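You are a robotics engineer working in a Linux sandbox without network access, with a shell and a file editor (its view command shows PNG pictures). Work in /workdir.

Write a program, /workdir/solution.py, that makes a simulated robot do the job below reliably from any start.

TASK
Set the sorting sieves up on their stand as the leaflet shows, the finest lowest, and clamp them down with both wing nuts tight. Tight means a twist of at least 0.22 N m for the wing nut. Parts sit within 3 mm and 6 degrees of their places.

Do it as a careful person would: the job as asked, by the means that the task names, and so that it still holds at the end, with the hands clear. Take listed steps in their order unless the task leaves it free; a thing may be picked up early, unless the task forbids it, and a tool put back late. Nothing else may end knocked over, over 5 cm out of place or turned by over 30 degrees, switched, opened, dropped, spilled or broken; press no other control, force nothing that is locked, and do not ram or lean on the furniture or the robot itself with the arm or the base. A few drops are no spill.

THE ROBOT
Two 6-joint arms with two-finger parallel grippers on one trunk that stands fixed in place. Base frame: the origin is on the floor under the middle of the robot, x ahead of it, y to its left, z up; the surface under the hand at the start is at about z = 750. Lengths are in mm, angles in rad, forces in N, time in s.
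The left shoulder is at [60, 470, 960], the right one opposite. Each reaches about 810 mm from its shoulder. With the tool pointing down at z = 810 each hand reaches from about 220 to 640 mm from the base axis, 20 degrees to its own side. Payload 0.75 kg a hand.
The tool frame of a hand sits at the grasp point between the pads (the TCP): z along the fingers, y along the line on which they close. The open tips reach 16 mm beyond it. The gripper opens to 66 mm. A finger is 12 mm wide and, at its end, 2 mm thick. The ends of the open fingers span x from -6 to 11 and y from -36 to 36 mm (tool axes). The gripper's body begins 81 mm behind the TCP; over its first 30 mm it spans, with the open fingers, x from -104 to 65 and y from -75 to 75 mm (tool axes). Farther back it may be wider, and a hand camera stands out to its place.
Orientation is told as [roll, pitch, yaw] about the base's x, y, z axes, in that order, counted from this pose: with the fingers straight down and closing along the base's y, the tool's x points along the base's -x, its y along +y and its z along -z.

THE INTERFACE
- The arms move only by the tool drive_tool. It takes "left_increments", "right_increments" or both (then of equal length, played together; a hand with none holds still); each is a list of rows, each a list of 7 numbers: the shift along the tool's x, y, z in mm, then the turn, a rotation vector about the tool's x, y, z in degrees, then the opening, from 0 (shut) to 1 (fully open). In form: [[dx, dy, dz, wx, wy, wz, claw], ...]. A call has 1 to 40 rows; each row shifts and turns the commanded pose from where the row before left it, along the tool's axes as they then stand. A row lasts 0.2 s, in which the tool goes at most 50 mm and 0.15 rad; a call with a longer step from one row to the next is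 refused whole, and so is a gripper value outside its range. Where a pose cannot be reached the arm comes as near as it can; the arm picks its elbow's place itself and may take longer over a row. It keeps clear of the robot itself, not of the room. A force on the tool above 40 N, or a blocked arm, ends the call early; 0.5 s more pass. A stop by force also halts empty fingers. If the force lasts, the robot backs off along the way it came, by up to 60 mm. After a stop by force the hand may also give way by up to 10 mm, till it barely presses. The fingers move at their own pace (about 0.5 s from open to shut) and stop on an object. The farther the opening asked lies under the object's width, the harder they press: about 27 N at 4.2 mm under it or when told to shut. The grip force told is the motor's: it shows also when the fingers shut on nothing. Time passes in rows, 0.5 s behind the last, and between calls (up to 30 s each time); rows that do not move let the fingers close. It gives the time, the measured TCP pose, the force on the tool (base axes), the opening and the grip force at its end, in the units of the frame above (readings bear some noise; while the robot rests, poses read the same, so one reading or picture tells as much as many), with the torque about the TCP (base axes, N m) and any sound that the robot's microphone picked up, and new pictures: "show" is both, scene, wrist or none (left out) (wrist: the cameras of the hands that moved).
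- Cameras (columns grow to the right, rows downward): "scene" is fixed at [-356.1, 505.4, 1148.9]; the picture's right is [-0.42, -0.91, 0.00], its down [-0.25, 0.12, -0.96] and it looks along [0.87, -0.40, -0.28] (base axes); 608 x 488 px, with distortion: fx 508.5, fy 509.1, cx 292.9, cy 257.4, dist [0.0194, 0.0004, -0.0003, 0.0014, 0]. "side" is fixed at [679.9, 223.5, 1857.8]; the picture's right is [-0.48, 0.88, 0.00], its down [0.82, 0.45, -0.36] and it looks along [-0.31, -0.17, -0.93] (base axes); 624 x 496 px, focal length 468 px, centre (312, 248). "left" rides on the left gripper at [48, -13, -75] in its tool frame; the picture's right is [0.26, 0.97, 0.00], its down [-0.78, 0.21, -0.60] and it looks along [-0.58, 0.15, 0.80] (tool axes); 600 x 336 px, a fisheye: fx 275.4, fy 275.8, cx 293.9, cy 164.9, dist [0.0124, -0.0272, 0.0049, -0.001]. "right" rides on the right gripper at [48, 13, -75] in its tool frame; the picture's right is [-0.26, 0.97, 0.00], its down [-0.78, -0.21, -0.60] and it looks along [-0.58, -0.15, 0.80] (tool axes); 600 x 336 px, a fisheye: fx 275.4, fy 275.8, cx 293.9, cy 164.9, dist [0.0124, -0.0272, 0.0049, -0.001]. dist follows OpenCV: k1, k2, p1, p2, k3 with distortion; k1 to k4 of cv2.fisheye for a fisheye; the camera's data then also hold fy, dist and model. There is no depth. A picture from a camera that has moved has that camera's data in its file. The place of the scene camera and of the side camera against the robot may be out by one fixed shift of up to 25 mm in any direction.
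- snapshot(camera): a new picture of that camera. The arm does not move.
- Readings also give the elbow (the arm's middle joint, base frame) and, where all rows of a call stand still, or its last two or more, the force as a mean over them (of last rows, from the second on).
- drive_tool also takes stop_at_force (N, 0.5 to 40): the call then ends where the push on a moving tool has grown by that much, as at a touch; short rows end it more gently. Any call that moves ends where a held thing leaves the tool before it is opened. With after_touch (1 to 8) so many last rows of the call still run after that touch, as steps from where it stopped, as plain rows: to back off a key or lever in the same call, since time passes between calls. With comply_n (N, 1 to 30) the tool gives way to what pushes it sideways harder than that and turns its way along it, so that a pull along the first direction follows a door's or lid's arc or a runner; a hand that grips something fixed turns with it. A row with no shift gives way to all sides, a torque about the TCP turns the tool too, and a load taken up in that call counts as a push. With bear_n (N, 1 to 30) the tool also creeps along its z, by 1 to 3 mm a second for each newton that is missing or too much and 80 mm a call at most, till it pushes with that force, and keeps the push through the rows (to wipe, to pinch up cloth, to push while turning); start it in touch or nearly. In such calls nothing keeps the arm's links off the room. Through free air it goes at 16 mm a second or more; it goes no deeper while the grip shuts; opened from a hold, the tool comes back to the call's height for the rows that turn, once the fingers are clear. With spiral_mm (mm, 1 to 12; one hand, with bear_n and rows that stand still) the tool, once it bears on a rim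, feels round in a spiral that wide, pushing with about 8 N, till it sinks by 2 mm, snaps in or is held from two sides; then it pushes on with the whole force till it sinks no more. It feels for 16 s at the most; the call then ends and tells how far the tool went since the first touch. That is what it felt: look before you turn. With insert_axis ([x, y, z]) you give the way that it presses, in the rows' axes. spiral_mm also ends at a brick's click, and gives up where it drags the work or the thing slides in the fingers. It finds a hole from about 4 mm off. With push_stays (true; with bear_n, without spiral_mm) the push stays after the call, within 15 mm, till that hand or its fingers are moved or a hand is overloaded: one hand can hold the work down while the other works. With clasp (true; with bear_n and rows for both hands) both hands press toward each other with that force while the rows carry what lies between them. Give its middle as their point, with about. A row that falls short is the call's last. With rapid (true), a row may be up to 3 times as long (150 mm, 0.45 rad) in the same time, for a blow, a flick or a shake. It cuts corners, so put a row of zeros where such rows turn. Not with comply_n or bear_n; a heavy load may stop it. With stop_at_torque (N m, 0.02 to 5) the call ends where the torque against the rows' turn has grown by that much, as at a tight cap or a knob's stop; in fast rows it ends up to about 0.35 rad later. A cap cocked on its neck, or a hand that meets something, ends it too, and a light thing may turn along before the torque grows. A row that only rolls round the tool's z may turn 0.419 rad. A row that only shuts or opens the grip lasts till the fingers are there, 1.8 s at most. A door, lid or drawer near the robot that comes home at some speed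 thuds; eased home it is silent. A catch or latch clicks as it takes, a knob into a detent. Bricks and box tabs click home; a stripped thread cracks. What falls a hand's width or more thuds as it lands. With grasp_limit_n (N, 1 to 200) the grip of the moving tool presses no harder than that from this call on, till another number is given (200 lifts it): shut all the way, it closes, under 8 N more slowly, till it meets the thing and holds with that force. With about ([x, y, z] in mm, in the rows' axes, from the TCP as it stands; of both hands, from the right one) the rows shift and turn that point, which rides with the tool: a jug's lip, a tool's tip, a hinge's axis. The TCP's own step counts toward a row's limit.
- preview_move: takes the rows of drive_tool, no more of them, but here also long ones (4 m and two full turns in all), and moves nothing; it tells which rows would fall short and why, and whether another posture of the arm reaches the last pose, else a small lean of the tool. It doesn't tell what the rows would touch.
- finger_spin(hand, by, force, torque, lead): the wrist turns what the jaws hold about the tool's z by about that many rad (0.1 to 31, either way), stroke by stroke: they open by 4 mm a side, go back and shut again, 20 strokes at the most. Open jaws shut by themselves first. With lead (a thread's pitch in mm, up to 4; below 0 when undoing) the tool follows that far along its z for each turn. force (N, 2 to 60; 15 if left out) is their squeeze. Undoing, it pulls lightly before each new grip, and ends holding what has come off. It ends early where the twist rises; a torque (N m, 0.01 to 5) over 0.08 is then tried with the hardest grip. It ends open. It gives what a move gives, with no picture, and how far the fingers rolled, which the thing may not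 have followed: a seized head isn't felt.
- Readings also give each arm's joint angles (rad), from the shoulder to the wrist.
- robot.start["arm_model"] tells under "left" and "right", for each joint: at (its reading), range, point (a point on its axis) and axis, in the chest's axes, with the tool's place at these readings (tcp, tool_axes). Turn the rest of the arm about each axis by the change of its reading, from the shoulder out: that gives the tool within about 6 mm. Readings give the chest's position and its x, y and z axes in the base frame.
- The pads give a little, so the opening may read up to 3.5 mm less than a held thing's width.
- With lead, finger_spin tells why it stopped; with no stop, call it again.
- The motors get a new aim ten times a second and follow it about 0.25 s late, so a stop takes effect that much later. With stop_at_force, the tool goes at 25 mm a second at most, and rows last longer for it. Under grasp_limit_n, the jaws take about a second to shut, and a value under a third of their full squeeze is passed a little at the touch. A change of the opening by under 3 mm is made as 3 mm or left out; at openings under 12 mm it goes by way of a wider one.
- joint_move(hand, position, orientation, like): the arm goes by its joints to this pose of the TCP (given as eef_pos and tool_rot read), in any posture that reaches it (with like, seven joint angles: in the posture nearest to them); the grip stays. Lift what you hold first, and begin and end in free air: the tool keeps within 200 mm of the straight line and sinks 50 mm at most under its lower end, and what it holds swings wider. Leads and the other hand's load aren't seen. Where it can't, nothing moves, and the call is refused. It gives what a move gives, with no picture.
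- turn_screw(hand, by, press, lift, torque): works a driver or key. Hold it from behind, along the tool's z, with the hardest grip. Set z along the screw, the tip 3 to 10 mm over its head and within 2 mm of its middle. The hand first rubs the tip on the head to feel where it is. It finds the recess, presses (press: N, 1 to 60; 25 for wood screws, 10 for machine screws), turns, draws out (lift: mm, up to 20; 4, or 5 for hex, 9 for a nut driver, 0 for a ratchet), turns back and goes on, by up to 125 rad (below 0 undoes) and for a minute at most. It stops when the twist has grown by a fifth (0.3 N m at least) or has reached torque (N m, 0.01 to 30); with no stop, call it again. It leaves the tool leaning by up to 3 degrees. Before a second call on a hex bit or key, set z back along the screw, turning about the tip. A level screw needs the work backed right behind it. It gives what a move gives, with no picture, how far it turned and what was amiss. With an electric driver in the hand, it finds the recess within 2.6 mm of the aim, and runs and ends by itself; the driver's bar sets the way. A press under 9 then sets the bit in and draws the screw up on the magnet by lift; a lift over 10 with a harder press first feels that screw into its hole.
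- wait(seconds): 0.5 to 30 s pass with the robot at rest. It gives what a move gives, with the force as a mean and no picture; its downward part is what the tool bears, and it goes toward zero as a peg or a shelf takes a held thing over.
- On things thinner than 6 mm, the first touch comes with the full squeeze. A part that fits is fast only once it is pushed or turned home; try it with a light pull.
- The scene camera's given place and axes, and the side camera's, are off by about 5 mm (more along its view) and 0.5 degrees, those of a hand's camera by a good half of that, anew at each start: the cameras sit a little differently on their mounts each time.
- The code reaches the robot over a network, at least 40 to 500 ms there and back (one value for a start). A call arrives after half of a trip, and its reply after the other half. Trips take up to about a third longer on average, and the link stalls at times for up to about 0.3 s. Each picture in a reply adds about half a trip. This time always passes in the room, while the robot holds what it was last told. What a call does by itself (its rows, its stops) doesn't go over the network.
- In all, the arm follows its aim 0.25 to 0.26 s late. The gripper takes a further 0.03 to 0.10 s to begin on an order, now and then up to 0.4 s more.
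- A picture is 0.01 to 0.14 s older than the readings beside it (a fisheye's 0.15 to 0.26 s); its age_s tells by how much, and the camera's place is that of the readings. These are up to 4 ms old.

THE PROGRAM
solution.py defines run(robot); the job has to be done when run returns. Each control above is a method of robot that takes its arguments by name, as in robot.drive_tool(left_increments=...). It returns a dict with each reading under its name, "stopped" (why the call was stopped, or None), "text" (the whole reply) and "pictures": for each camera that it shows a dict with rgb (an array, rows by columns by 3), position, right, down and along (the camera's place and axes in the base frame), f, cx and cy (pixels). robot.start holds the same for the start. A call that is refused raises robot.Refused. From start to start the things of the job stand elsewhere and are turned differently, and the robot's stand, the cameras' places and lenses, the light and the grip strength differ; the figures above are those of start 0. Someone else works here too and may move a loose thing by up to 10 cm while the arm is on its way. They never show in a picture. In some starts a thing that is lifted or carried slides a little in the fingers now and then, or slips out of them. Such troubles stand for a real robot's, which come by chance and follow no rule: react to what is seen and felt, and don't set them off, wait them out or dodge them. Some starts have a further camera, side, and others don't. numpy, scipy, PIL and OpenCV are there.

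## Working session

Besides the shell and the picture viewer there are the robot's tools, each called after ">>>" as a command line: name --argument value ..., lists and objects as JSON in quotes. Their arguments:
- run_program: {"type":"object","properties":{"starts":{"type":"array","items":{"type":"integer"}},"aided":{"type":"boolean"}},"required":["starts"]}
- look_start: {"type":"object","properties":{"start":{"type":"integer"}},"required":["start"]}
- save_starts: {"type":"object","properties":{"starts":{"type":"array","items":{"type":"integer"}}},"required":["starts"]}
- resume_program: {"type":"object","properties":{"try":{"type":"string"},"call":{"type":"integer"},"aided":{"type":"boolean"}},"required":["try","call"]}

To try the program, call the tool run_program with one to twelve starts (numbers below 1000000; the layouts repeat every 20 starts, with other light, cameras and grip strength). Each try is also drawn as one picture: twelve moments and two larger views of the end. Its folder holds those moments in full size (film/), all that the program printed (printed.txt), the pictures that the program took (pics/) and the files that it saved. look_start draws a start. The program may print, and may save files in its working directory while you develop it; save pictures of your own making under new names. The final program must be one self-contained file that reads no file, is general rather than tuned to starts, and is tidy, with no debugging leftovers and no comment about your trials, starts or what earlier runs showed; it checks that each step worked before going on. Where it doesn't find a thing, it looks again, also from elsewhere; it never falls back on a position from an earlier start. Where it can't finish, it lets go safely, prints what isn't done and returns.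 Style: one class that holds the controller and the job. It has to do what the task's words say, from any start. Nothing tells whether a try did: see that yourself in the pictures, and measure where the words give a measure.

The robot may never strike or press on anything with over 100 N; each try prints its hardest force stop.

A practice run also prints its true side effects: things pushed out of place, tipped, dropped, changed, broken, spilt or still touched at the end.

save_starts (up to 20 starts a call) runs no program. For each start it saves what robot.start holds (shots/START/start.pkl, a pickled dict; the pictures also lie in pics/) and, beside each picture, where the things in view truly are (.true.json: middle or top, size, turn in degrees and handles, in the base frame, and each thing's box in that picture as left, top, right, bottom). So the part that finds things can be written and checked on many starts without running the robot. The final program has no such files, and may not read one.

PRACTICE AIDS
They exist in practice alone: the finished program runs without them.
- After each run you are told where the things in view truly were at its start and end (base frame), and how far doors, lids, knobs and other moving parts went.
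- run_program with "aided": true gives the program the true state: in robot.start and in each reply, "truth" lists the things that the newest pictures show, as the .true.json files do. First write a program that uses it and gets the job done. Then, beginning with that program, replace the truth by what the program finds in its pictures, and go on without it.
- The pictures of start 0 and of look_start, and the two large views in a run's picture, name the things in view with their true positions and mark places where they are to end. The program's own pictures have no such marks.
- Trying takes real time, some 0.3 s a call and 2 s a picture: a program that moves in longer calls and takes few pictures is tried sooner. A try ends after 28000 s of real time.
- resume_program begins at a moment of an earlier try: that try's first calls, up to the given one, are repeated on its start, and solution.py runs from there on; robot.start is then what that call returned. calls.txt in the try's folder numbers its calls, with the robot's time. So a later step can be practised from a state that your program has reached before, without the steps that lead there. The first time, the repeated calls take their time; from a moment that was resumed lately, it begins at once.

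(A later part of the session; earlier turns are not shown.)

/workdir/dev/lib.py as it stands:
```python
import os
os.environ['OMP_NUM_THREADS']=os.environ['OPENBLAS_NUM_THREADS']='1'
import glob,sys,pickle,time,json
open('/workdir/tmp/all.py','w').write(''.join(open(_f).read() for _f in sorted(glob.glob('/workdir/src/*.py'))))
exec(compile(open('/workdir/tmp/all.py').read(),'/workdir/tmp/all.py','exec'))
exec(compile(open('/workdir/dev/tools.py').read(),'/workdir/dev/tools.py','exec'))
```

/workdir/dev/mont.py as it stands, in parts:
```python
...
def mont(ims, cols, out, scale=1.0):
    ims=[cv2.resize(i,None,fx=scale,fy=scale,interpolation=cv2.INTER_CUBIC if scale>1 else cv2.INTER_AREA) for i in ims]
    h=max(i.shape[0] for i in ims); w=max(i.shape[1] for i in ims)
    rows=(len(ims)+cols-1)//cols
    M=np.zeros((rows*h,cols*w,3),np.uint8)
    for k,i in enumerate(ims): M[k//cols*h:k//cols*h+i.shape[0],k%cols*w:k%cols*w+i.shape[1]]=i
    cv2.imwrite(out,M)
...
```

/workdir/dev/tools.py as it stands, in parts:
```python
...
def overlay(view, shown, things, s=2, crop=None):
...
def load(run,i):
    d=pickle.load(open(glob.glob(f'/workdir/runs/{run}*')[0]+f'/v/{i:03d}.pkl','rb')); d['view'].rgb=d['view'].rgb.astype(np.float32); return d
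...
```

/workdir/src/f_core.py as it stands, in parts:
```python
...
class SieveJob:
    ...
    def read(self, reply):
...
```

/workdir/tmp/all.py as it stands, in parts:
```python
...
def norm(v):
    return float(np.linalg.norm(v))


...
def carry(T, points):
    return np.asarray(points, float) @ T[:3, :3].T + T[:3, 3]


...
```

>>> run_program --starts '[40,41,42,43,44,45,46,47,48,49,50,51]' --aided true

```text
start 40: the program ran to its end; ended at 799 s after 391 calls; force stops 0; side effects: none; picture: runs/033_start40/film.png
truly, at the start (base frame, mm): catch pan middle [480.0, -275.0, 776.0], turned -90.0 degrees; fine sieve middle [511.0, 133.0, 776.0], turned 83.0 degrees; medium sieve middle [366.0, -195.0, 776.0], turned -34.0 degrees; coarse sieve middle [373.0, 135.0, 776.0], turned 36.0 degrees; sieve lid middle [302.0, 296.0, 773.0], turned 116.0 degrees; clamp yoke middle [360.0, -20.0, 764.0], turned -90.0 degrees; wing nut middle [475.0, -138.0, 766.0], turned -56.0 degrees; wing nut middle [332.0, -308.0, 766.0], turned -174.0 degrees; sieve board middle [425.0, -20.0, 754.0], turned -90.0 degrees; sieve stand middle [475.0, -20.0, 838.0], turned -90.0 degrees; sieve leaflet middle [565.0, -490.0, 883.0], turned -165.0 degrees; cord lock plunger middle [585.0, 46.0, 754.0], turned -74.0 degrees; cord lock barrel middle [595.0, 61.0, 758.0], turned 119.0 degrees; cord lock barrel middle [602.0, 87.0, 758.0], turned -33.0 degrees; cord lock barrel middle [608.0, 45.0, 758.0], turned 121.0 degrees; cord lock barrel middle [616.0, 69.0, 758.0], turned 16.0 degrees
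truly, at the end (base frame, mm): catch pan middle [476.0, -21.0, 789.0], turned -48.0 degrees; fine sieve middle [476.0, -20.0, 817.0], turned 157.0 degrees; medium sieve middle [476.0, -21.0, 845.0], turned 53.0 degrees; coarse sieve middle [476.0, -21.0, 873.0], turned 91.0 degrees; sieve lid middle [475.0, -21.0, 899.0], turned -94.0 degrees; clamp yoke middle [388.0, -107.0, 775.0], turned -77.0 degrees; wing nut middle [476.0, -139.0, 766.0], turned -55.0 degrees; wing nut middle [335.0, -308.0, 766.0], turned -174.0 degrees; cord lock barrel middle [536.0, 352.0, 758.0], turned -149.0 degrees; sieve leaflet middle [565.0, -490.0, 883.0], turned -165.0 degrees; cord lock barrel middle [576.0, 351.0, 758.0], turned 106.0 degrees; cord lock plunger middle [578.0, 311.0, 754.0], turned -29.0 degrees; cord lock barrel middle [583.0, 281.0, 758.0], turned 144.0 degrees; cord lock plunger middle [585.0, 301.0, 754.0], turned -143.0 degrees; cord lock barrel middle [593.0, 332.0, 758.0], turned -18.0 degrees; cord lock plunger middle [593.0, 314.0, 754.0], turned -134.0 degrees

start 41: the program ran to its end; ended at 369 s after 128 calls; force stops 0; side effects: none; picture: runs/033_start41/film.png
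truly, at the start (base frame, mm): catch pan middle [580.0, -175.0, 776.0], turned -90.0 degrees; fine sieve middle [450.0, 280.0, 776.0], turned -71.0 degrees; medium sieve middle [524.0, -58.0, 776.0], turned -3.0 degrees; coarse sieve middle [608.0, 324.0, 776.0], turned 85.0 degrees; sieve lid middle [458.0, 407.0, 773.0], turned -145.0 degrees; clamp yoke middle [464.0, 124.0, 764.0], turned -72.0 degrees; wing nut middle [454.0, -89.0, 766.0], turned 120.0 degrees; wing nut middle [422.0, -148.0, 766.0], turned -145.0 degrees; sieve board middle [525.0, 80.0, 754.0], turned -90.0 degrees; sieve stand middle [575.0, 80.0, 838.0], turned -90.0 degrees; cord lock barrel middle [695.0, 161.0, 758.0], turned 119.0 degrees
truly, at the end (base frame, mm): catch pan middle [580.0, -175.0, 776.0], turned -90.0 degrees; fine sieve middle [450.0, 280.0, 776.0], turned -71.0 degrees; medium sieve middle [524.0, -58.0, 776.0], turned -3.0 degrees; coarse sieve middle [608.0, 324.0, 776.0], turned 85.0 degrees; sieve lid middle [458.0, 407.0, 773.0], turned -145.0 degrees; clamp yoke middle [464.0, 124.0, 764.0], turned -72.0 degrees; wing nut middle [454.0, -89.0, 766.0], turned 120.0 degrees; wing nut middle [422.0, -148.0, 766.0], turned -145.0 degrees; tall cupboard left door middle [258.0, -701.0, 956.0], turned to 0.0 degrees (shut 0.0, open 100.0); sieve leaflet middle [665.0, -390.0, 883.0], turned -165.0 degrees; sieve board middle [525.0, 80.0, 754.0], turned -90.0 degrees; cord lock barrel middle [636.0, 452.0, 758.0], turned -149.0 degrees; sieve stand middle [575.0, 80.0, 838.0], turned -90.0 degrees; cord lock barrel middle [683.0, 381.0, 758.0], turned 144.0 degrees; cord lock barrel middle [676.0, 451.0, 758.0], turned 106.0 degrees
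truly, parts that move: tall cupboard left door turns from 0 (shut) to 100 (open) degrees: 0 at the start, 0 to 0 on the way, 0 at the end

start 42: the program ran to its end; ended at 1560 s after 782 calls; force stops 0; side effects: none; picture: runs/033_start42/film.png
truly, at the start (base frame, mm): catch pan middle [480.0, -275.0, 776.0], turned -90.0 degrees; fine sieve middle [327.0, 209.0, 776.0], turned 41.0 degrees; medium sieve middle [303.0, -253.0, 775.0], turned 99.0 degrees; coarse sieve middle [488.0, 184.0, 776.0], turned -44.0 degrees; sieve lid middle [311.0, 321.0, 771.0], turned 7.0 degrees; clamp yoke middle [341.0, -19.0, 764.0], turned -132.0 degrees; wing nut middle [498.0, -176.0, 766.0], turned 37.0 degrees; wing nut middle [405.0, -264.0, 766.0], turned 65.0 degrees; sieve board middle [425.0, -20.0, 754.0], turned -90.0 degrees; sieve stand middle [475.0, -20.0, 838.0], turned -90.0 degrees; sieve leaflet middle [565.0, -490.0, 883.0], turned -165.0 degrees; cord lock barrel middle [595.0, 61.0, 758.0], turned 119.0 degrees; cord lock barrel middle [602.0, 87.0, 758.0], turned -33.0 degrees; cord lock barrel middle [608.0, 45.0, 758.0], turned 121.0 degrees; cord lock barrel middle [616.0, 69.0, 758.0], turned 16.0 degrees; cord lock barrel middle [615.0, 108.0, 758.0], turned 82.0 degrees
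truly, at the end (base frame, mm): catch pan middle [474.0, -20.0, 789.0], turned -62.0 degrees; fine sieve middle [474.0, -21.0, 817.0], turned -47.0 degrees; medium sieve middle [474.0, -21.0, 845.0], turned -114.0 degrees; coarse sieve middle [474.0, -21.0, 873.0], turned -15.0 degrees; sieve lid middle [474.0, -20.0, 899.0], turned -171.0 degrees; clamp yoke middle [473.0, -20.0, 899.0], turned -89.0 degrees; wing nut middle [473.0, 38.0, 913.0], turned 110.0 degrees; wing nut middle [474.0, -78.0, 913.0], turned 22.0 degrees; sieve leaflet middle [565.0, -490.0, 883.0], turned -165.0 degrees; cord lock barrel middle [536.0, 352.0, 758.0], turned -149.0 degrees; cord lock plunger middle [573.0, 335.0, 754.0], turned -53.0 degrees; cord lock barrel middle [576.0, 351.0, 758.0], turned 106.0 degrees; cord lock plunger middle [578.0, 311.0, 754.0], turned -29.0 degrees; cord lock barrel middle [583.0, 281.0, 758.0], turned 144.0 degrees; cord lock plunger middle [578.0, 232.0, 754.0], turned 30.0 degrees; cord lock plunger middle [585.0, 301.0, 754.0], turned -143.0 degrees

start 43: the program ran to its end; ended at 923 s after 479 calls; force stops 7, the hardest at 40 N; side effects: none; picture: runs/033_start43/film.png
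truly, at the start (base frame, mm): catch pan middle [498.0, -208.0, 776.0], turned -14.0 degrees; fine sieve middle [458.0, 177.0, 776.0], turned -107.0 degrees; medium sieve middle [373.0, -112.0, 776.0], turned 143.0 degrees; coarse sieve middle [574.0, 248.0, 776.0], turned -173.0 degrees; sieve lid middle [393.0, 316.0, 774.0], turned 155.0 degrees; clamp yoke middle [410.0, 30.0, 764.0], turned -90.0 degrees; wing nut middle [451.0, -101.0, 766.0], turned 97.0 degrees; wing nut middle [364.0, 36.0, 766.0], turned 85.0 degrees; sieve board middle [475.0, 30.0, 754.0], turned -90.0 degrees; sieve stand middle [525.0, 30.0, 838.0], turned -90.0 degrees
truly, at the end (base frame, mm): catch pan middle [526.0, 29.0, 789.0], turned 47.0 degrees; fine sieve middle [526.0, 29.0, 817.0], turned -19.0 degrees; medium sieve middle [526.0, 29.0, 845.0], turned -156.0 degrees; coarse sieve middle [527.0, 29.0, 873.0], turned -158.0 degrees; sieve lid middle [526.0, 30.0, 899.0], turned -115.0 degrees; clamp yoke middle [526.0, 29.0, 899.0], turned -90.0 degrees; wing nut middle [525.0, -28.0, 919.0], turned 136.0 degrees; wing nut middle [526.0, 88.0, 916.0], turned -58.0 degrees; sieve board middle [475.0, 30.0, 754.0], turned -90.0 degrees; sieve stand middle [525.0, 30.0, 838.0], turned -90.0 degrees; cord lock plunger middle [635.0, 96.0, 754.0], turned -74.0 degrees; cord lock plunger middle [627.0, 112.0, 754.0], turned -98.0 degrees; cord lock plunger middle [633.0, 171.0, 754.0], turned 10.0 degrees; cord lock plunger middle [634.0, 192.0, 754.0], turned -132.0 degrees; cord lock plunger middle [636.0, 146.0, 754.0], turned 163.0 degrees; cord lock plunger middle [635.0, 125.0, 754.0], turned -100.0 degrees

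start 44: the program ran to its end; ended at 1267 s after 517 calls; force stops 0; side effects: none; picture: runs/033_start44/film.png
truly, at the start (base frame, mm): catch pan middle [580.0, -225.0, 776.0], turned -90.0 degrees; fine sieve middle [447.0, 160.0, 776.0], turned -83.0 degrees; medium sieve middle [425.0, -114.0, 776.0], turned 18.0 degrees; coarse sieve middle [580.0, 285.0, 776.0], turned -15.0 degrees; sieve lid middle [469.0, 314.0, 774.0], turned 28.0 degrees; clamp yoke middle [460.0, 30.0, 764.0], turned -90.0 degrees; wing nut middle [639.0, 202.0, 766.0], turned 57.0 degrees; wing nut middle [498.0, -92.0, 766.0], turned -98.0 degrees; sieve board middle [525.0, 30.0, 754.0], turned -90.0 degrees; sieve stand middle [575.0, 30.0, 838.0], turned -90.0 degrees
truly, at the end (base frame, mm): catch pan middle [575.0, 31.0, 789.0], turned -44.0 degrees; fine sieve middle [575.0, 30.0, 817.0], turned -12.0 degrees; medium sieve middle [575.0, 30.0, 844.0], turned 78.0 degrees; coarse sieve middle [576.0, 29.0, 872.0], turned 14.0 degrees; sieve lid middle [576.0, 30.0, 898.0], turned 119.0 degrees; clamp yoke middle [574.0, 31.0, 898.0], turned -90.0 degrees; wing nut middle [638.0, 200.0, 766.0], turned 57.0 degrees; wing nut middle [575.0, -28.0, 919.0], turned 132.0 degrees; sieve leaflet middle [665.0, -440.0, 883.0], turned -165.0 degrees; cord lock barrel middle [636.0, 402.0, 758.0], turned -149.0 degrees; tall cupboard left door middle [258.0, -751.0, 956.0], turned to 0.0 degrees (shut 0.0, open 100.0); cord lock plunger middle [678.0, 361.0, 754.0], turned -29.0 degrees; cord lock barrel middle [676.0, 401.0, 758.0], turned 106.0 degrees; sieve board middle [525.0, 30.0, 754.0], turned -90.0 degrees; cord lock barrel middle [683.0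, 331.0, 758.0], turned 144.0 degrees; cord lock plunger middle [678.0, 283.0, 754.0], turned 30.0 degrees
truly, parts that move: tall cupboard left door turns from 0 (shut) to 100 (open) degrees: 0 at the start, 0 to 0 on the way, 0 at the end

start 45: the program ran to its end; ended at 1787 s after 834 calls; force stops 0; side effects: none; picture: runs/033_start45/film.png
truly, at the start (base frame, mm): catch pan middle [475.0, -261.0, 776.0], turned 177.0 degrees; fine sieve middle [320.0, 109.0, 776.0], turned -121.0 degrees; medium sieve middle [357.0, -227.0, 776.0], turned -134.0 degrees; coarse sieve middle [480.0, 185.0, 776.0], turned -15.0 degrees; sieve lid middle [345.0, 233.0, 774.0], turned -117.0 degrees; clamp yoke middle [360.0, -70.0, 764.0], turned -90.0 degrees; wing nut middle [488.0, 82.0, 766.0], turned -126.0 degrees; wing nut middle [384.0, -349.0, 766.0], turned -84.0 degrees; sieve board middle [425.0, -70.0, 754.0], turned -90.0 degrees; sieve stand middle [475.0, -70.0, 838.0], turned -90.0 degrees; cord lock plunger middle [578.0, 182.0, 754.0], turned 30.0 degrees; cord lock plunger middle [584.0, 92.0, 754.0], turned -132.0 degrees; cord lock plunger middle [583.0, 70.0, 754.0], turned 10.0 degrees; cord lock plunger middle [594.0, 108.0, 754.0], turned 66.0 degrees; cord lock barrel middle [536.0, 302.0, 758.0], turned -149.0 degrees; cord lock plunger middle [586.0, 46.0, 754.0], turned 163.0 degrees
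truly, at the end (base frame, mm): catch pan middle [474.0, -68.0, 789.0], turned 138.0 degrees; fine sieve middle [475.0, -68.0, 817.0], turned 154.0 degrees; medium sieve middle [475.0, -69.0, 845.0], turned 46.0 degrees; coarse sieve middle [475.0, -69.0, 873.0], turned 12.0 degrees; sieve lid middle [475.0, -69.0, 899.0], turned 140.0 degrees; clamp yoke middle [474.0, -68.0, 899.0], turned -90.0 degrees; wing nut middle [474.0, -11.0, 913.0], turned -75.0 degrees; wing nut middle [474.0, -127.0, 913.0], turned 157.0 degrees; cord lock barrel middle [536.0, 302.0, 758.0], turned -149.0 degrees; cord lock barrel middle [576.0, 301.0, 758.0], turned 106.0 degrees; cord lock plunger middle [573.0, 285.0, 754.0], turned -53.0 degrees; sieve leaflet middle [565.0, -540.0, 883.0], turned -165.0 degrees; cord lock plunger middle [578.0, 261.0, 754.0], turned -29.0 degrees; cord lock barrel middle [593.0, 282.0, 758.0], turned -18.0 degrees; cord lock plunger middle [585.0, 251.0, 754.0], turned -143.0 degrees; cord lock barrel middle [583.0, 231.0, 758.0], turned 144.0 degrees

start 46: the program ran to its end; ended at 2481 s after 1032 calls; force stops 0; side effects: none; picture: runs/033_start46/film.png
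truly, at the start (base frame, mm): catch pan middle [530.0, -325.0, 776.0], turned -90.0 degrees; fine sieve middle [425.0, 75.0, 776.0], turned -65.0 degrees; medium sieve middle [377.0, -214.0, 776.0], turned -139.0 degrees; coarse sieve middle [549.0, 153.0, 776.0], turned 87.0 degrees; sieve lid middle [459.0, 350.0, 765.0], turned 12.0 degrees; clamp yoke middle [410.0, -70.0, 764.0], turned -90.0 degrees; wing nut middle [455.0, -318.0, 766.0], turned 104.0 degrees; wing nut middle [380.0, -323.0, 766.0], turned -114.0 degrees; sieve board middle [475.0, -70.0, 754.0], turned -90.0 degrees; sieve stand middle [525.0, -70.0, 838.0], turned -90.0 degrees; sieve leaflet middle [600.0, -548.0, 883.0], turned -165.0 degrees
truly, at the end (base frame, mm): catch pan middle [520.0, -69.0, 789.0], turned -65.0 degrees; fine sieve middle [520.0, -69.0, 817.0], turned -110.0 degrees; medium sieve middle [519.0, -70.0, 845.0], turned -37.0 degrees; coarse sieve middle [519.0, -70.0, 873.0], turned 109.0 degrees; sieve lid middle [520.0, -70.0, 899.0], turned -110.0 degrees; clamp yoke middle [520.0, -69.0, 899.0], turned -93.0 degrees; wing nut middle [516.0, -127.0, 913.0], turned -143.0 degrees; wing nut middle [523.0, -11.0, 913.0], turned -55.0 degrees; cord lock barrel middle [586.0, 302.0, 758.0], turned -149.0 degrees; sieve leaflet middle [600.0, -548.0, 883.0], turned -165.0 degrees; sieve board middle [474.0, -68.0, 754.0], turned -90.0 degrees; cord lock barrel middle [626.0, 301.0, 758.0], turned 106.0 degrees; sieve stand middle [520.0, -69.0, 838.0], turned -94.0 degrees; cord lock barrel middle [643.0, 282.0, 758.0], turned -18.0 degrees; cord lock barrel middle [633.0, 231.0, 758.0], turned 144.0 degrees; cord lock plunger middle [635.0, 251.0, 754.0],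 turned -143.0 degrees
truly, parts that move: tall cupboard left door turns from 0 (shut) to 100 (open) degrees: 0 at the start, 0 to 0 on the way, 0 at the end

start 47: the program ran to its end; ended at 2079 s after 928 calls; force stops 0; side effects: none; picture: runs/033_start47/film.png
truly, at the start (base frame, mm): catch pan middle [530.0, -325.0, 776.0], turned -90.0 degrees; fine sieve middle [361.0, 103.0, 776.0], turned 23.0 degrees; medium sieve middle [403.0, -228.0, 776.0], turned 103.0 degrees; coarse sieve middle [545.0, 140.0, 776.0], turned -117.0 degrees; sieve lid middle [408.0, 254.0, 774.0], turned -60.0 degrees; clamp yoke middle [368.0, -37.0, 764.0], turned 95.0 degrees; wing nut middle [552.0, -234.0, 766.0], turned 87.0 degrees; wing nut middle [443.0, -80.0, 766.0], turned -31.0 degrees; sieve board middle [475.0, -70.0, 754.0], turned -90.0 degrees; sieve stand middle [525.0, -70.0, 838.0], turned -90.0 degrees; sieve leaflet middle [630.0, -539.0, 883.0], turned -165.0 degrees; cord lock plunger middle [627.0, 12.0, 754.0], turned -98.0 degrees
truly, at the end (base frame, mm): catch pan middle [524.0, -68.0, 789.0], turned -47.0 degrees; fine sieve middle [524.0, -68.0, 817.0], turned -25.0 degrees; medium sieve middle [523.0, -68.0, 845.0], turned 0.0 degrees; coarse sieve middle [523.0, -69.0, 873.0], turned -89.0 degrees; sieve lid middle [523.0, -68.0, 899.0], turned 166.0 degrees; clamp yoke middle [523.0, -68.0, 899.0], turned 90.0 degrees; wing nut middle [524.0, -126.0, 916.0], turned -87.0 degrees; wing nut middle [524.0, -10.0, 913.0], turned -148.0 degrees; cord lock barrel middle [586.0, 302.0, 758.0], turned -149.0 degrees; sieve board middle [474.0, -69.0, 754.0], turned -90.0 degrees; cord lock barrel middle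 [626.0, 301.0, 758.0], turned 106.0 degrees; cord lock plunger middle [623.0, 285.0, 754.0], turned -53.0 degrees; cord lock plunger middle [628.0, 261.0, 754.0], turned -29.0 degrees; sieve leaflet middle [630.0, -539.0, 883.0], turned -165.0 degrees; sieve stand middle [524.0, -68.0, 838.0], turned -90.0 degrees; cord lock barrel middle [643.0, 282.0, 758.0], turned -18.0 degrees

start 48: the program ran to its end; ended at 2515 s after 1330 calls; force stops 0; side effects: none; picture: runs/033_start48/film.png
truly, at the start (base frame, mm): catch pan middle [580.0, -275.0, 776.0], turned -90.0 degrees; fine sieve middle [475.0, 125.0, 776.0], turned -65.0 degrees; medium sieve middle [475.0, -170.0, 776.0], turned -40.0 degrees; coarse sieve middle [590.0, 228.0, 776.0], turned 5.0 degrees; sieve lid middle [474.0, 267.0, 774.0], turned 85.0 degrees; clamp yoke middle [460.0, -20.0, 764.0], turned -90.0 degrees; wing nut middle [515.0, -279.0, 766.0], turned -81.0 degrees; wing nut middle [440.0, -300.0, 766.0], turned -81.0 degrees; sieve board middle [525.0, -20.0, 754.0], turned -90.0 degrees; sieve stand middle [575.0, -20.0, 838.0], turned -90.0 degrees; cord lock plunger middle [677.0, 62.0, 754.0], turned -98.0 degrees; cord lock plunger middle [685.0, 75.0, 754.0], turned -100.0 degrees; cord lock plunger middle [685.0, 46.0, 754.0], turned -74.0 degrees; cord lock plunger middle [686.0, 96.0, 754.0], turned 163.0 degrees; cord lock plunger middle [683.0, 121.0, 754.0], turned 10.0 degrees; cord lock plunger middle [684.0, 142.0, 754.0], turned -132.0 degrees
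truly, at the end (base frame, mm): catch pan middle [574.0, -20.0, 789.0], turned -29.0 degrees; fine sieve middle [574.0, -19.0, 817.0], turned 26.0 degrees; medium sieve middle [574.0, -19.0, 845.0], turned -119.0 degrees; coarse sieve middle [574.0, -18.0, 873.0], turned 33.0 degrees; sieve lid middle [574.0, -19.0, 899.0], turned -21.0 degrees; clamp yoke middle [574.0, -19.0, 900.0], turned -93.0 degrees; wing nut middle [571.0, -77.0, 915.0], turned 176.0 degrees; wing nut middle [577.0, 38.0, 913.0], turned 16.0 degrees; cord lock barrel middle [636.0, 352.0, 758.0], turned -149.0 degrees; sieve leaflet middle [665.0, -490.0, 883.0], turned -165.0 degrees; cord lock plunger middle [673.0, 335.0, 754.0], turned -53.0 degrees; cord lock barrel middle [676.0, 351.0, 758.0], turned 106.0 degrees; cord lock plunger middle [678.0, 311.0, 754.0], turned -29.0 degrees; cord lock barrel middle [683.0, 281.0, 758.0], turned 144.0 degrees; sieve board middle [522.0, -21.0, 754.0], turned -90.0 degrees; cord lock plunger middle [685.0, 301.0, 754.0], turned -143.0 degrees

start 49: the program ran to its end; ended at 2500 s after 1184 calls; force stops 0; side effects: none; picture: runs/033_start49/film.png
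truly, at the start (base frame, mm): catch pan middle [480.0, -275.0, 776.0], turned -90.0 degrees; fine sieve middle [355.0, 128.0, 776.0], turned -65.0 degrees; medium sieve middle [352.0, -169.0, 776.0], turned 30.0 degrees; coarse sieve middle [491.0, 239.0, 776.0], turned -60.0 degrees; sieve lid middle [353.0, 319.0, 771.0], turned 22.0 degrees; clamp yoke middle [360.0, -20.0, 764.0], turned -90.0 degrees; wing nut middle [461.0, 130.0, 766.0], turned -132.0 degrees; wing nut middle [378.0, -310.0, 766.0], turned -107.0 degrees; sieve board middle [425.0, -20.0, 754.0], turned -90.0 degrees; sieve stand middle [475.0, -20.0, 838.0], turned -90.0 degrees; cord lock plunger middle [583.0, 120.0, 754.0], turned 10.0 degrees; cord lock barrel middle [595.0, 61.0, 758.0], turned 119.0 degrees; cord lock barrel middle [602.0, 87.0, 758.0], turned -33.0 degrees; cord lock barrel middle [606.0, 147.0, 758.0], turned 106.0 degrees; cord lock barrel middle [612.0, 175.0, 758.0], turned 134.0 degrees; cord lock barrel middle [615.0, 108.0, 758.0], turned 82.0 degrees
truly, at the end (base frame, mm): catch pan middle [474.0, -20.0, 789.0], turned -45.0 degrees; fine sieve middle [474.0, -20.0, 817.0], turned 54.0 degrees; medium sieve middle [474.0, -20.0, 845.0], turned 137.0 degrees; coarse sieve middle [474.0, -20.0, 873.0], turned -25.0 degrees; sieve lid middle [473.0, -19.0, 899.0], turned 156.0 degrees; clamp yoke middle [472.0, -19.0, 899.0], turned -90.0 degrees; wing nut middle [473.0, 39.0, 913.0], turned -55.0 degrees; wing nut middle [473.0, -77.0, 913.0], turned -147.0 degrees; cord lock barrel middle [536.0, 352.0, 758.0], turned -149.0 degrees; sieve leaflet middle [565.0, -490.0, 883.0], turned -165.0 degrees; cord lock plunger middle [573.0, 335.0, 754.0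], turned -53.0 degrees; cord lock plunger middle [578.0, 311.0, 754.0], turned -29.0 degrees; cord lock barrel middle [583.0, 281.0, 758.0], turned 144.0 degrees; cord lock plunger middle [585.0, 301.0, 754.0], turned -143.0 degrees; cord lock barrel middle [593.0, 332.0, 758.0], turned -18.0 degrees; cord lock plunger middle [593.0, 314.0, 754.0], turned -134.0 degrees

start 50: the program ran to its end; ended at 1426 s after 787 calls; force stops 0; side effects: none; picture: runs/033_start50/film.png
truly, at the start (base frame, mm): catch pan middle [530.0, -225.0, 776.0], turned -90.0 degrees; fine sieve middle [352.0, 247.0, 775.0], turned 62.0 degrees; medium sieve middle [395.0, -135.0, 776.0], turned -109.0 degrees; coarse sieve middle [467.0, 284.0, 776.0], turned 7.0 degrees; sieve lid middle [353.0, 361.0, 772.0], turned -107.0 degrees; clamp yoke middle [410.0, 30.0, 764.0], turned -90.0 degrees; wing nut middle [518.0, 193.0, 766.0], turned -25.0 degrees; wing nut middle [386.0, -216.0, 766.0], turned 61.0 degrees; sieve board middle [475.0, 30.0, 754.0], turned -90.0 degrees; sieve stand middle [525.0, 30.0, 838.0], turned -90.0 degrees; cord lock barrel middle [586.0, 402.0, 758.0], turned -149.0 degrees; cord lock barrel middle [633.0, 331.0, 758.0], turned 144.0 degrees; cord lock barrel middle [656.0, 197.0, 758.0], turned 106.0 degrees; cord lock barrel middle [662.0, 225.0, 758.0], turned 134.0 degrees; cord lock barrel middle [652.0, 137.0, 758.0], turned -33.0 degrees; cord lock barrel middle [665.0, 248.0, 758.0], turned -27.0 degrees
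truly, at the end (base frame, mm): catch pan middle [523.0, 29.0, 789.0], turned -29.0 degrees; fine sieve middle [524.0, 28.0, 817.0], turned -116.0 degrees; medium sieve middle [524.0, 28.0, 845.0], turned 164.0 degrees; coarse sieve middle [525.0, 28.0, 873.0], turned 68.0 degrees; sieve lid middle [525.0, 29.0, 899.0], turned 78.0 degrees; clamp yoke middle [524.0, 29.0, 899.0], turned -90.0 degrees; wing nut middle [523.0, 88.0, 913.0], turned 27.0 degrees; wing nut middle [523.0, -28.0, 913.0], turned -99.0 degrees; sieve leaflet middle [615.0, -440.0, 883.0], turned -165.0 degrees; cord lock barrel middle [586.0, 402.0, 758.0], turned -149.0 degrees; cord lock plunger middle [623.0, 385.0, 754.0], turned -53.0 degrees; cord lock plunger middle [628.0, 361.0, 754.0], turned -29.0 degrees; cord lock barrel middle [626.0, 401.0, 758.0], turned 106.0 degrees; cord lock barrel middle [633.0, 331.0, 758.0], turned 144.0 degrees; cord lock plunger middle [628.0, 282.0, 754.0], turned 30.0 degrees; cord lock plunger middle [634.0, 300.0, 754.0], turned 64.0 degrees

start 51: the program ran to its end; ended at 1543 s after 772 calls; force stops 0; side effects: none; picture: runs/033_start51/film.png
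truly, at the start (base frame, mm): catch pan middle [480.0, -275.0, 776.0], turned -90.0 degrees; fine sieve middle [312.0, 131.0, 776.0], turned 152.0 degrees; medium sieve middle [364.0, -170.0, 776.0], turned -44.0 degrees; coarse sieve middle [534.0, 205.0, 776.0], turned 177.0 degrees; sieve lid middle [318.0, 307.0, 773.0], turned -25.0 degrees; clamp yoke middle [360.0, -20.0, 764.0], turned -90.0 degrees; wing nut middle [456.0, 103.0, 766.0], turned -130.0 degrees; wing nut middle [320.0, -308.0, 766.0], turned -59.0 degrees; sieve board middle [425.0, -20.0, 754.0], turned -90.0 degrees; sieve stand middle [475.0, -20.0, 838.0], turned -90.0 degrees; cord lock plunger middle [583.0, 120.0, 754.0], turned 10.0 degrees; cord lock plunger middle [584.0, 250.0, 754.0], turned 64.0 degrees; cord lock barrel middle [606.0, 147.0, 758.0], turned 106.0 degrees; cord lock barrel middle [602.0, 87.0, 758.0], turned -33.0 degrees; cord lock barrel middle [595.0, 61.0, 758.0], turned 119.0 degrees; cord lock barrel middle [612.0, 175.0, 758.0], turned 134.0 degrees
truly, at the end (base frame, mm): catch pan middle [474.0, -21.0, 789.0], turned -44.0 degrees; fine sieve middle [474.0, -21.0, 817.0], turned -87.0 degrees; medium sieve middle [473.0, -20.0, 845.0], turned -132.0 degrees; coarse sieve middle [473.0, -20.0, 873.0], turned -168.0 degrees; sieve lid middle [473.0, -21.0, 899.0], turned 109.0 degrees; clamp yoke middle [473.0, -21.0, 899.0], turned -90.0 degrees; wing nut middle [473.0, 38.0, 913.0], turned 150.0 degrees; wing nut middle [473.0, -78.0, 913.0], turned 159.0 degrees; cord lock barrel middle [536.0, 352.0, 758.0], turned -149.0 degrees; sieve leaflet middle [565.0, -490.0, 883.0], turned -165.0 degrees; cord lock plunger middle [573.0, 335.0, 754.0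], turned -53.0 degrees; cord lock barrel middle [576.0, 351.0, 758.0], turned 106.0 degrees; cord lock plunger middle [578.0, 311.0, 754.0], turned -29.0 degrees; cord lock barrel middle [583.0, 281.0, 758.0], turned 144.0 degrees; cord lock plunger middle [585.0, 301.0, 754.0], turned -143.0 degrees; cord lock barrel middle [593.0, 332.0, 758.0], turned -18.0 degrees
```

```bash
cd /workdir
cat > dev/sb.py <<'E'
import sys,glob,re
for d in sorted(glob.glob(f'/workdir/runs/{sys.argv[1]}_start*'),key=lambda d:int(d.split('start')[-1])):
    L=open(d+'/printed.txt').read().split('\n'); out=[]; step=''; at=''
    for l in L:
        if l.startswith('STEP'): step=re.sub(r"[\[\]']|STEP |install | t\d+",'',l)
        if l.startswith('  at '): at=re.sub(r"[\[\]',]",'',l[5:])
        if l.startswith('Setback'):
            m=l[9:70]
            if out and out[-1][0]==(step,m): out[-1][1]+=1
            else: out.append([(step,m),1,at])
        if l.startswith(('Done','Not done','Traceback')): out.append([(l[:9],''),1,''])
    print(d.split('start')[-1]+':',' || '.join(f'{k[0]}: {k[1]} x{n} [{a}]' if k[1] else k[0] for k,n,a in out))
E
python3 dev/sb.py 033
```

```text
40: coarse sieve: the coarse sieve is no longer where it was. x1 [install <genexpr> advance pick pick confirm confirm c114 t198] || clamp yoke: the clamp yoke does not go into its place. x1 [install <genexpr> advance insert c269 t466] || clamp yoke: the right arm was stopped: stopped in row 8 (right hand): the x1 [install <genexpr> advance insert travel follow follow play play c309 t560] || clamp yoke: the clamp yoke is not to be found. x4 [install c329 t602] || Not done,
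41: catch pan: no way to take the catch pan. x6 [install <genexpr> advance relay_move c26 t48] || Not done,
42: Done: the
43: screw wing nut, False: the wing nut is not to be seen on its rod. x1 [screw run_down enter leave see_wings see_wings c456 t890] || screw wing nut, False: the left arm was stopped: stopped in row 8 (left hand): the f x1 [screw run_down enter leave see_wings see_wings c456 t890] || screw wing nut, False: the left arm was stopped: stopped in row 6 (left hand): the f x2 [screw run_down enter leave see_wings see_wings c456 t890] || screw wing nut, False: the left arm was stopped: stopped in row 7 (left hand): the f x1 [screw run_down enter leave see_wings see_wings c456 t890] || screw wing nut, False: the left arm was stopped: stopped in row 6 (left hand): the f x1 [screw run_down enter leave see_wings see_wings c456 t890] || Not done, || screw wing nut, False: the left arm was stopped: stopped in row 6 (left hand): the f x2 [screw run_down enter leave see_wings see_wings c456 t890]
44: fine sieve: the fine sieve is no longer where it was. x1 [install <genexpr> advance pick pick confirm confirm c57 t120] || clamp yoke: the left arm was stopped: stopped in row 5 (left hand): the h x1 [install <genexpr> advance insert travel follow follow play play c200 t399] || wing nut: no way to take the wing nut. x2 [install <genexpr> advance relay_move c278 t584] || wing nut: the wing nut is not to be found. x1 [install c418 t956] || wing nut: no way to take the wing nut. x4 [install <genexpr> advance relay_move c443 t1033] || Not done,
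45: wing nut: the wing nut is no longer where it was. x1 [install <genexpr> advance pick pick confirm confirm c311 t661] || screw wing nut, True: the wing nut does not come tight. x1 [screw tighten c713 t1538] || Done: the
46: coarse sieve: the coarse sieve is no longer where it was. x2 [install <genexpr> advance pick pick confirm confirm c113 t239] || wing nut: the right arm was stopped: stopped in row 14 (right hand): th x1 [install <genexpr> advance set_down set_down travel follow follow play play c349 t831] || wing nut: the wing nut is not to be found. x1 [install c394 t996] || screw wing nut, False: the fingers do not get down beside the wing nut. x2 [screw run_down enter c613 t1517] || Done: the
47: screw wing nut, False: the fingers do not get down beside the wing nut. x1 [screw run_down enter c576 t1192] || screw wing nut, False: the wing nut is not to be seen on its rod. x1 [screw run_down enter leave see_wings see_wings c617 t1296] || screw wing nut, True: the wing nut is not to be seen on its rod. x6 [screw attend_to see_wings see_wings c676 t1445] || Not done,
48: fine sieve: the left arm does not reach that far. x1 [install <genexpr> advance insert glide follow follow c67 t133] || wing nut: the right arm was stopped: stopped in row 18 (right hand): th x1 [install <genexpr> advance set_down set_down travel follow follow play play c269 t494] || screw wing nut, False: the fingers do not get down beside the wing nut. x1 [screw run_down enter c501 t904] || screw wing nut, False: the left arm was stopped: stopped in row 4 (left hand): the h x1 [screw run_down leave pins_to pins_to follow follow play play c566 t1024] || screw wing nut, False: the fingers do not get down beside the wing nut. x3 [screw run_down enter c783 t1418] || screw wing nut, True: the wing nut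 is not to be seen on its rod. x6 [screw run_down leave see_wings see_wings c1053 t1929] || Not done,
49: medium sieve: the medium sieve is no longer where it was. x1 [install <genexpr> advance pick pick confirm confirm c86 t187] || screw wing nut, False: the fingers do not get down beside the wing nut. x3 [screw run_down enter c426 t889] || screw wing nut, True: the wing nut is not to be seen on its rod. x6 [screw tighten leave see_wings see_wings c958 t1971] || Not done,
50: Done: the
51: Done: the
```

```bash
cd /workdir; ls -l --time-style=+%H:%M runs/033_start4{8,2}/printed.txt runs/033_start48/ck_0.pkl | cut -c24-; for s in 42 43 45 46 47 48 49 50 51; do echo $s $(grep TURN runs/033_start$s/printed.txt | head -20 | sort -u -k2,2 | tr '\n' ' '); done; grep -n -A42 "STEP screw" runs/033_start49/printed.txt | head -60 | cut -c1-170 | grep -v look#
```

```text
t   51630 04:51 runs/033_start42/printed.txt
t 3370616 03:10 runs/033_start48/ck_0.pkl
t   76658 05:42 runs/033_start48/printed.txt
42 TURN -1 right lean 6.0 TURN 1 left lean 13.0
43 TURN 1 left lean 13.0
45 TURN -1 right lean 6.0 TURN 1 right lean 17.0
46 TURN -1 right lean 7.0 TURN 1 right lean 26.0
47 TURN -1 right lean 6.0 TURN 1 right lean 26.0
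48 TURN -1 right lean 23.0 TURN 1 left lean 30.0
49 TURN -1 right lean 6.0 TURN 1 left lean 10.0
50 TURN -1 right lean 22.0 TURN 1 left lean 11.0
51 TURN -1 right lean 6.0 TURN 1 left lean 11.0
324:STEP screw ['wing nut', False] t782
325-TURN -1 right lean 6.0
326-  fingers (22.5,) 22.9 0.1
329-  fingers (0,) 0.0 26.0
330-  press t807 tip [438.05  24.55 775.07] F [ 2.5 -5.3 20. ] M [ 0.4  -0.46 -0.06] w 0.0 26.1 e [ -3. -33. -23.  29.  -9.   9.] 
331-  pins 31 [-0.7 -0.4 26.4] [-12. -13.  -2.]
333-  WINGS rolled 0 went 0 total 0.00 0.45/114 yaw 136 [([475, -78, 919], -43, 0, [910, 928])] stand [476.5 -18.1] -0.4
334-  pins 31 [ 0.3  0.7 30.3] [ 0.  0. -3.]
335-  pins 14 [ 2.5  1.  15.7] [2. 0. 2.]
336-  pins 34 [ 0.7  0.9 35.9] [12. 13.  2.]
338-  WINGS rolled 0 went -0 total -0.00 0.42/115 yaw 137 [([475, -78, 919], -43, 0, [910, 928])] stand [476.5 -18.9] -0.3
339-  pins 31 [ 0.3  0.  28. ] [-13. -11.  -3.]
340-  pins 14 [ 1.3  1.  20.5] [0. 2. 3.]
341-  pins 34 [-0.3  0.2 34.7] [-1.  0. -4.]
343-  WINGS rolled 0 went -0 total -0.00 0.49/115 yaw 137 [([475, -78, 919], -43, 0, [910, 928])] stand [476.7 -17.6] -0.4
344-  pins 31 [-0.4  0.1 26.7] [10.  9.  3.]
345-  pins 14 [ 0.5 -1.4 14.3] [-5. -6. -0.]
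346-  roll 1.86 1.86 M 0.12 w 22.9 g 0.7 [-0.6 -0.3 12.9]  [167]
347-  pins 34 [-0.4  0.3 35.3] [ 7.  6. -1.]
348-  pins 31 [ 1.5  1.1 30.7] [-11. -11.  -3.]
349-  pins 31 [ 0.6  0.8 34.3] [11. 10.  1.]
351-  WINGS rolled 201 went 154 total 0.43 0.43/113 yaw 162 [([475, -78, 919], 162, 0, [910, 928])] stand [476.4 -18.1] -0.3
352-  pins 31 [-0.  -0.2 34.2] [0. 1. 2.]
353-  pins 14 [ 0.4 -0.2 12.7] [-5. -4. -0.]
354-  roll 1.33 1.33 M 0.13 w 23.6 g 0.3 [ 0.1 -0.4 13.8]  [20]
355-  pins 34 [-0.9 -0.5 32.9] [ 6.  5. -1.]
356-  pins 31 [ 0.3  0.5 30. ] [-13. -12.  -4.]
358-  WINGS rolled 201 went 145 total 0.83 0.42/116 yaw 17 [([475, -78, 918], 17, 0, [909, 928])] stand [476.3 -17.8] -0.5
359-  pins 14 [ 2.8  1.1 16.3] [-7. -6.  0.]
360-  pins 34 [ 0.2  0.9 32.8] [ 1. -0. -4.]
362-  WINGS rolled 0 went -0 total 0.83 0.42/116 yaw 17 [([475, -78, 918], 17, 0, [909, 928])] stand [476.2 -17.9] -0.5
363-  pins 14 [ 2.8  2.  17.5] [2. 3. 2.]
364-  pins 34 [-0.3  0.2 34.7] [ 7.  6. -2.]
366-  WINGS rolled 0 went 0 total 0.83 0.44/116 yaw 17 [([475, -78, 918], 17, 0, [909, 928])] stand [476.2 -18. ] -0.5
--
621:STEP screw ['wing nut', True] t1492
622-TURN 1 left lean 10.0
623-  fingers (22.5,) 22.9 0.1
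626-  fingers (0,) 0.0 25.8
627-  press t1523 tip [440.99 -60.82 774.47] F [ 4.7  2.2 16.8] M [ 0.22 -0.13  0.05] w 0.0 25.7 e [ -1. -29. -29. -19.  -8.  -3.] 
628-  pins 31 [-0.   0.5 27.8] [ 6. -5. -2.]
630-  WINGS rolled 0 went -2 total -0.01 0.69/113 yaw 17 [([475, 39, 919], 17, 0, [910, 929])] stand [475.9 -17.8] -0.6
631-  pins 14 [ 0.2 -0.5 11.9] [ 1. -1.  2.]
632-  roll 2.40 2.40 M 0.11 w 22.0 g 0.8 [ 0.6  0.1 12.4]  [-138]
633-  pins 34 [-1.7  0.6 28.3] [ 3. -4. -4.]
634-  pins 31 [-0.1 -1.2 29.7] [ 3. -3.  4.]
636-  WINGS rolled 201 went 158 total 0.43 0.64/117 yaw 38 [([475, 39, 919], -141, 0, [909, 928])] stand [475.9 -17.8] -0.4
```

```bash
cd /workdir; python3 - <<'E'
import os,re,glob
t00=os.path.getmtime('/workdir/runs/033_start48/ck_0.pkl')
for s in range(40,52):
    d=f'/workdir/runs/033_start{s}'; L=re.findall(r'look#(\d+) c(\d+) t(\d+)',open(d+'/printed.txt').read())
    P=[(os.path.getmtime(f'{d}/v/{int(a):03d}.pkl')-t00,int(a),int(b),int(c)) for a,b,c in L]
    print(s,'begin %.0f'%((os.path.getmtime(d+'/ck_0.pkl')-t00)/60),'end %.0f'%((os.path.getmtime(d+'/printed.txt')-t00)/60),' '.join(f'[{p[0]/60:.0f}m #{p[1]} c{p[2]} t{p[3]}]' for p in (P[::40] if s in (48,51) else [])+P[-1:]))
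E
du -sh runs/033* | tail -3; df -h /workdir | tail -1
```

```text
40 begin 0 end 22 [17m #115 c301 t550]
41 begin 0 end 9 
42 begin -0 end 100 [100m #193 c778 t1546]
43 begin -0 end 39 [38m #155 c456 t890]
44 begin -0 end 30 [30m #224 c515 t1256]
45 begin 0 end 101 [101m #216 c830 t1770]
46 begin -0 end 124 [124m #295 c1028 t2465]
47 begin -0 end 94 [94m #278 c921 t2059]
48 begin 0 end 152 [3m #11 c28 t70] [9m #61 c153 t301] [17m #121 c306 t585] [30m #171 c462 t852] [75m #231 c723 t1317] [109m #301 c983 t1802] [151m #390 c1326 t2502]
49 begin -0 end 128 [128m #328 c1180 t2485]
50 begin 0 end 76 [76m #198 c783 t1413]
51 begin -0 end 94 [3m #11 c28 t79] [8m #51 c135 t264] [15m #101 c264 t507] [41m #151 c439 t882] [92m #191 c754 t1508] [94m #192 c768 t1528]
2.1G	runs/033_start49
1.3G	runs/033_start50
1.2G	runs/033_start51
/dev/vda        252G   22G   60G  27% /
```

```bash
cd /workdir; sed -n '500,522p' runs/033_start51/calls.txt | cut -c1-130; python3 - <<'E'
import os,glob
for s,a in ((51,170),(48,370)):
    F=sorted(glob.glob(f'/workdir/runs/033_start{s}/v/*.pkl'))[a:a+8]; T=[os.path.getmtime(f) for f in F]; print([round(b-a) for a,b in zip(T,T[1:])])
E
du -sh runs/033_start51/*|sort -h|tail -4; grep -c . runs/033_start51/calls.txt; grep STEP runs/033_start51/printed.txt | tr '\n' ' '; nproc; uptime
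```

```text
500 1023.0 s drive_tool
501 1024.6 s drive_tool
502 1025.8 s drive_tool
503 1027.0 s drive_tool
504 1027.2 s snapshot
505 1029.7 s drive_tool
506 1036.9 s drive_tool
507 1038.4 s drive_tool
508 1041.4 s drive_tool
509 1042.6 s drive_tool
510 1042.8 s snapshot
511 1045.3 s drive_tool
512 1052.9 s drive_tool
513 1054.5 s drive_tool
514 1056.1 s drive_tool
515 1057.3 s drive_tool
516 1058.5 s drive_tool
517 1058.7 s snapshot
518 1061.9 s drive_tool
519 1063.0 s drive_tool
520 1064.8 s drive_tool
521 1074.0 s drive_tool
522 1075.7 s drive_tool
[74, 78, 76, 75, 99, 80, 94]
[0, 0, 13, 5, 51, 115, 70]
5.1M	runs/033_start51/ck_738.pkl
5.1M	runs/033_start51/ck_82.pkl
58M	runs/033_start51/pics
1.1G	runs/033_start51/v
772
STEP first_survey [] t0 STEP install ['catch pan'] t52 STEP install ['fine sieve'] t110 STEP install ['medium sieve'] t168 STEP install ['coarse sieve'] t233 STEP install ['sieve lid'] t282 STEP install ['clamp yoke'] t329 STEP survey [] t372 STEP install ['wing nut'] t422 STEP survey [] t519 STEP install ['wing nut'] t570 STEP screw ['wing nut', False] t727 STEP screw ['wing nut', True] t988 STEP screw ['wing nut', True] t1415 STEP screw ['wing nut', True] t1476 2
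 05:51:50 up 17:05,  0 users,  load average: 0.06, 0.03, 0.04
```

```bash
cd /workdir; for s in 43 47 48 49; do echo == $s; grep -B7 -m1 "Setback: the wing nut is not to be seen" runs/033_start$s/printed.txt | grep -v "CHECKP\|  at\|Setback" | cut -c1-150; done; cat dev/show.py
```

```text
== 43
  pins 31 [ 1.4 -0.9 36.7] [ 11. -10.   1.]
  pins 31 [ 0.9 -0.2 33.8] [-10.   9.  -2.]
  pins 14 [ 2.2 -1.2 17. ] [-1.  1.  2.]
  pins 34 [-0.3 -0.2 50.7] [-4.  3.  0.]
   look#155 c456 t890 left see_wings 0.07/390 [ 0.6  0.1 -0.   0.7 -2.2 -2.2]
== 47
   look#185 c614 t1291 right see_wings 0.92/117 [-0.3  0.2  0.  -0.7  0.4  0.6]
  WINGS rolled 0 went -1 total 5.49 0.43/97 yaw 140 [([525, -12, 914], -40, 0, [904, 923])] stand [527.2 -67.7] -0.7
  pins 14 [ 1.5  1.2 19.4] [-12. -12.   2.]
  pins 34 [-0.2  0.3 29.1] [14. 13.  1.]
   look#186 c617 t1296 right see_wings 0.56/114 [ 0.  -0.   0.3  0.1 -0.1  0. ]
== 48
  pins 34 [ 2.3 -2.9 33.9] [15. 11.  1.]
  pins 31 [ 0.1 -1.3 33.9] [-2. -2.  3.]
  pins 31 [-1.   1.  31.4] [2. 2. 3.]
  pins 31 [-0.5 -0.9 27.2] [-10.  -8.  -2.]
   look#313 c1053 t1929 right see_wings 0.58/312 [ 0.1 -0.2 -0.1 -3.1 -1.3 -2.6]
== 49
  press t1967 tip [438.87  25.96 773.63] F [-1.   2.5 18.8] M [-0.2  -0.19 -0.13] w 0.0 25.5 e [ -1. -30. -27.  17. -12.   5.] 
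  roll -0.21 -0.16 M 0.04 w 18.0 g 0.1 [-0.5 -3.8 10.8] STOP [-105]
  pins 34 [-1.6 -1.8 26.7] [ 1.  1. -4.]
  pins 31 [ 0.4 -0.4 30. ] [3. 3. 3.]
   look#260 c958 t1971 right see_wings 0.61/366 [ 0.1 -0.   0.1  0.5  0.2  0.1]
# show.py RUN "[idx]" cols scale [crop: thing-name-or-tip radius] [raw]
exec(open('/workdir/dev/lib.py').read())
run=glob.glob('/workdir/runs/'+sys.argv[1]+'*')[0]; ims=[]; sc=float(sys.argv[4])
for i in eval(sys.argv[2]):
    if not os.path.exists(f'{run}/v/{i:03d}.pkl'): continue
    d=pickle.load(open(f'{run}/v/{i:03d}.pkl','rb')); v=d['view']; v.rgb=v.rgb.astype(np.float32); crop=None
    if len(sys.argv)>6:
        w=sys.argv[5]
        p=carry(d['tools'][w],FINGERTIP) if w in HANDS else eval(w) if w[0]=='[' else carry([t for t in d['things'] if w.rstrip('01') in t.name][int(w[-1]) if w[-1] in '01' else 0].T,[0,0,8])
        crop=(p,int(sys.argv[6]))
    shown=[] if 'raw' in sys.argv else list(d['things'])
    if 'palm' in sys.argv:
        o=OTHER[v.hand]; shown=[Record(pieces=p,T=T) for p,T in hand_solids(o,d['tools'][o],d['arms'][o].opening)]; v.hands=v.hands[:2]; d['things']=shown
    im=overlay(v,shown,d['things'],sc,crop); cv2.putText(im,f"{i} {v.hand} {d['tag']}",(5,15),0,0.5,(0,255,255),1); ims.append(im)
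mont(ims,int(sys.argv[3]),'/workdir/tmp/m.png')
```

```bash
cd /workdir; cat > dev/multi.py <<'E'
# multi.py RUN "[(start,idx),..]" cols scale [radius] [raw] : crop about the viewing hand's nearest loose thing
exec(open('/workdir/dev/lib.py').read())
ims=[]; sc=float(sys.argv[4])
for s,i in eval(sys.argv[2]):
    d=load(f'{sys.argv[1]}_start{s}',i); v=d['view']; crop=None
    if len(sys.argv)>5 and sys.argv[5]!='raw':
        t=min(d['things'][2:],key=lambda t:norm(t.T[:3,3]-d['tools'][v.hand][:3,3])); crop=(carry(t.T,[0,0,8]),int(sys.argv[5]))
    im=overlay(v,[] if 'raw' in sys.argv else [t for t in d['things'] if t.kind!='spot'],d['things'],sc,crop); cv2.putText(im,f"{s} {i} {v.hand} {d['tag']}",(5,15),0,0.5,(0,255,255),1); ims.append(im)
mont(ims,int(sys.argv[3]),'/workdir/tmp/m.png')
E
python3 dev/multi.py 033 "[(43,154),(43,155),(47,185),(47,186),(48,313),(49,260)]" 3 3 70
```

```text
(no output)
```

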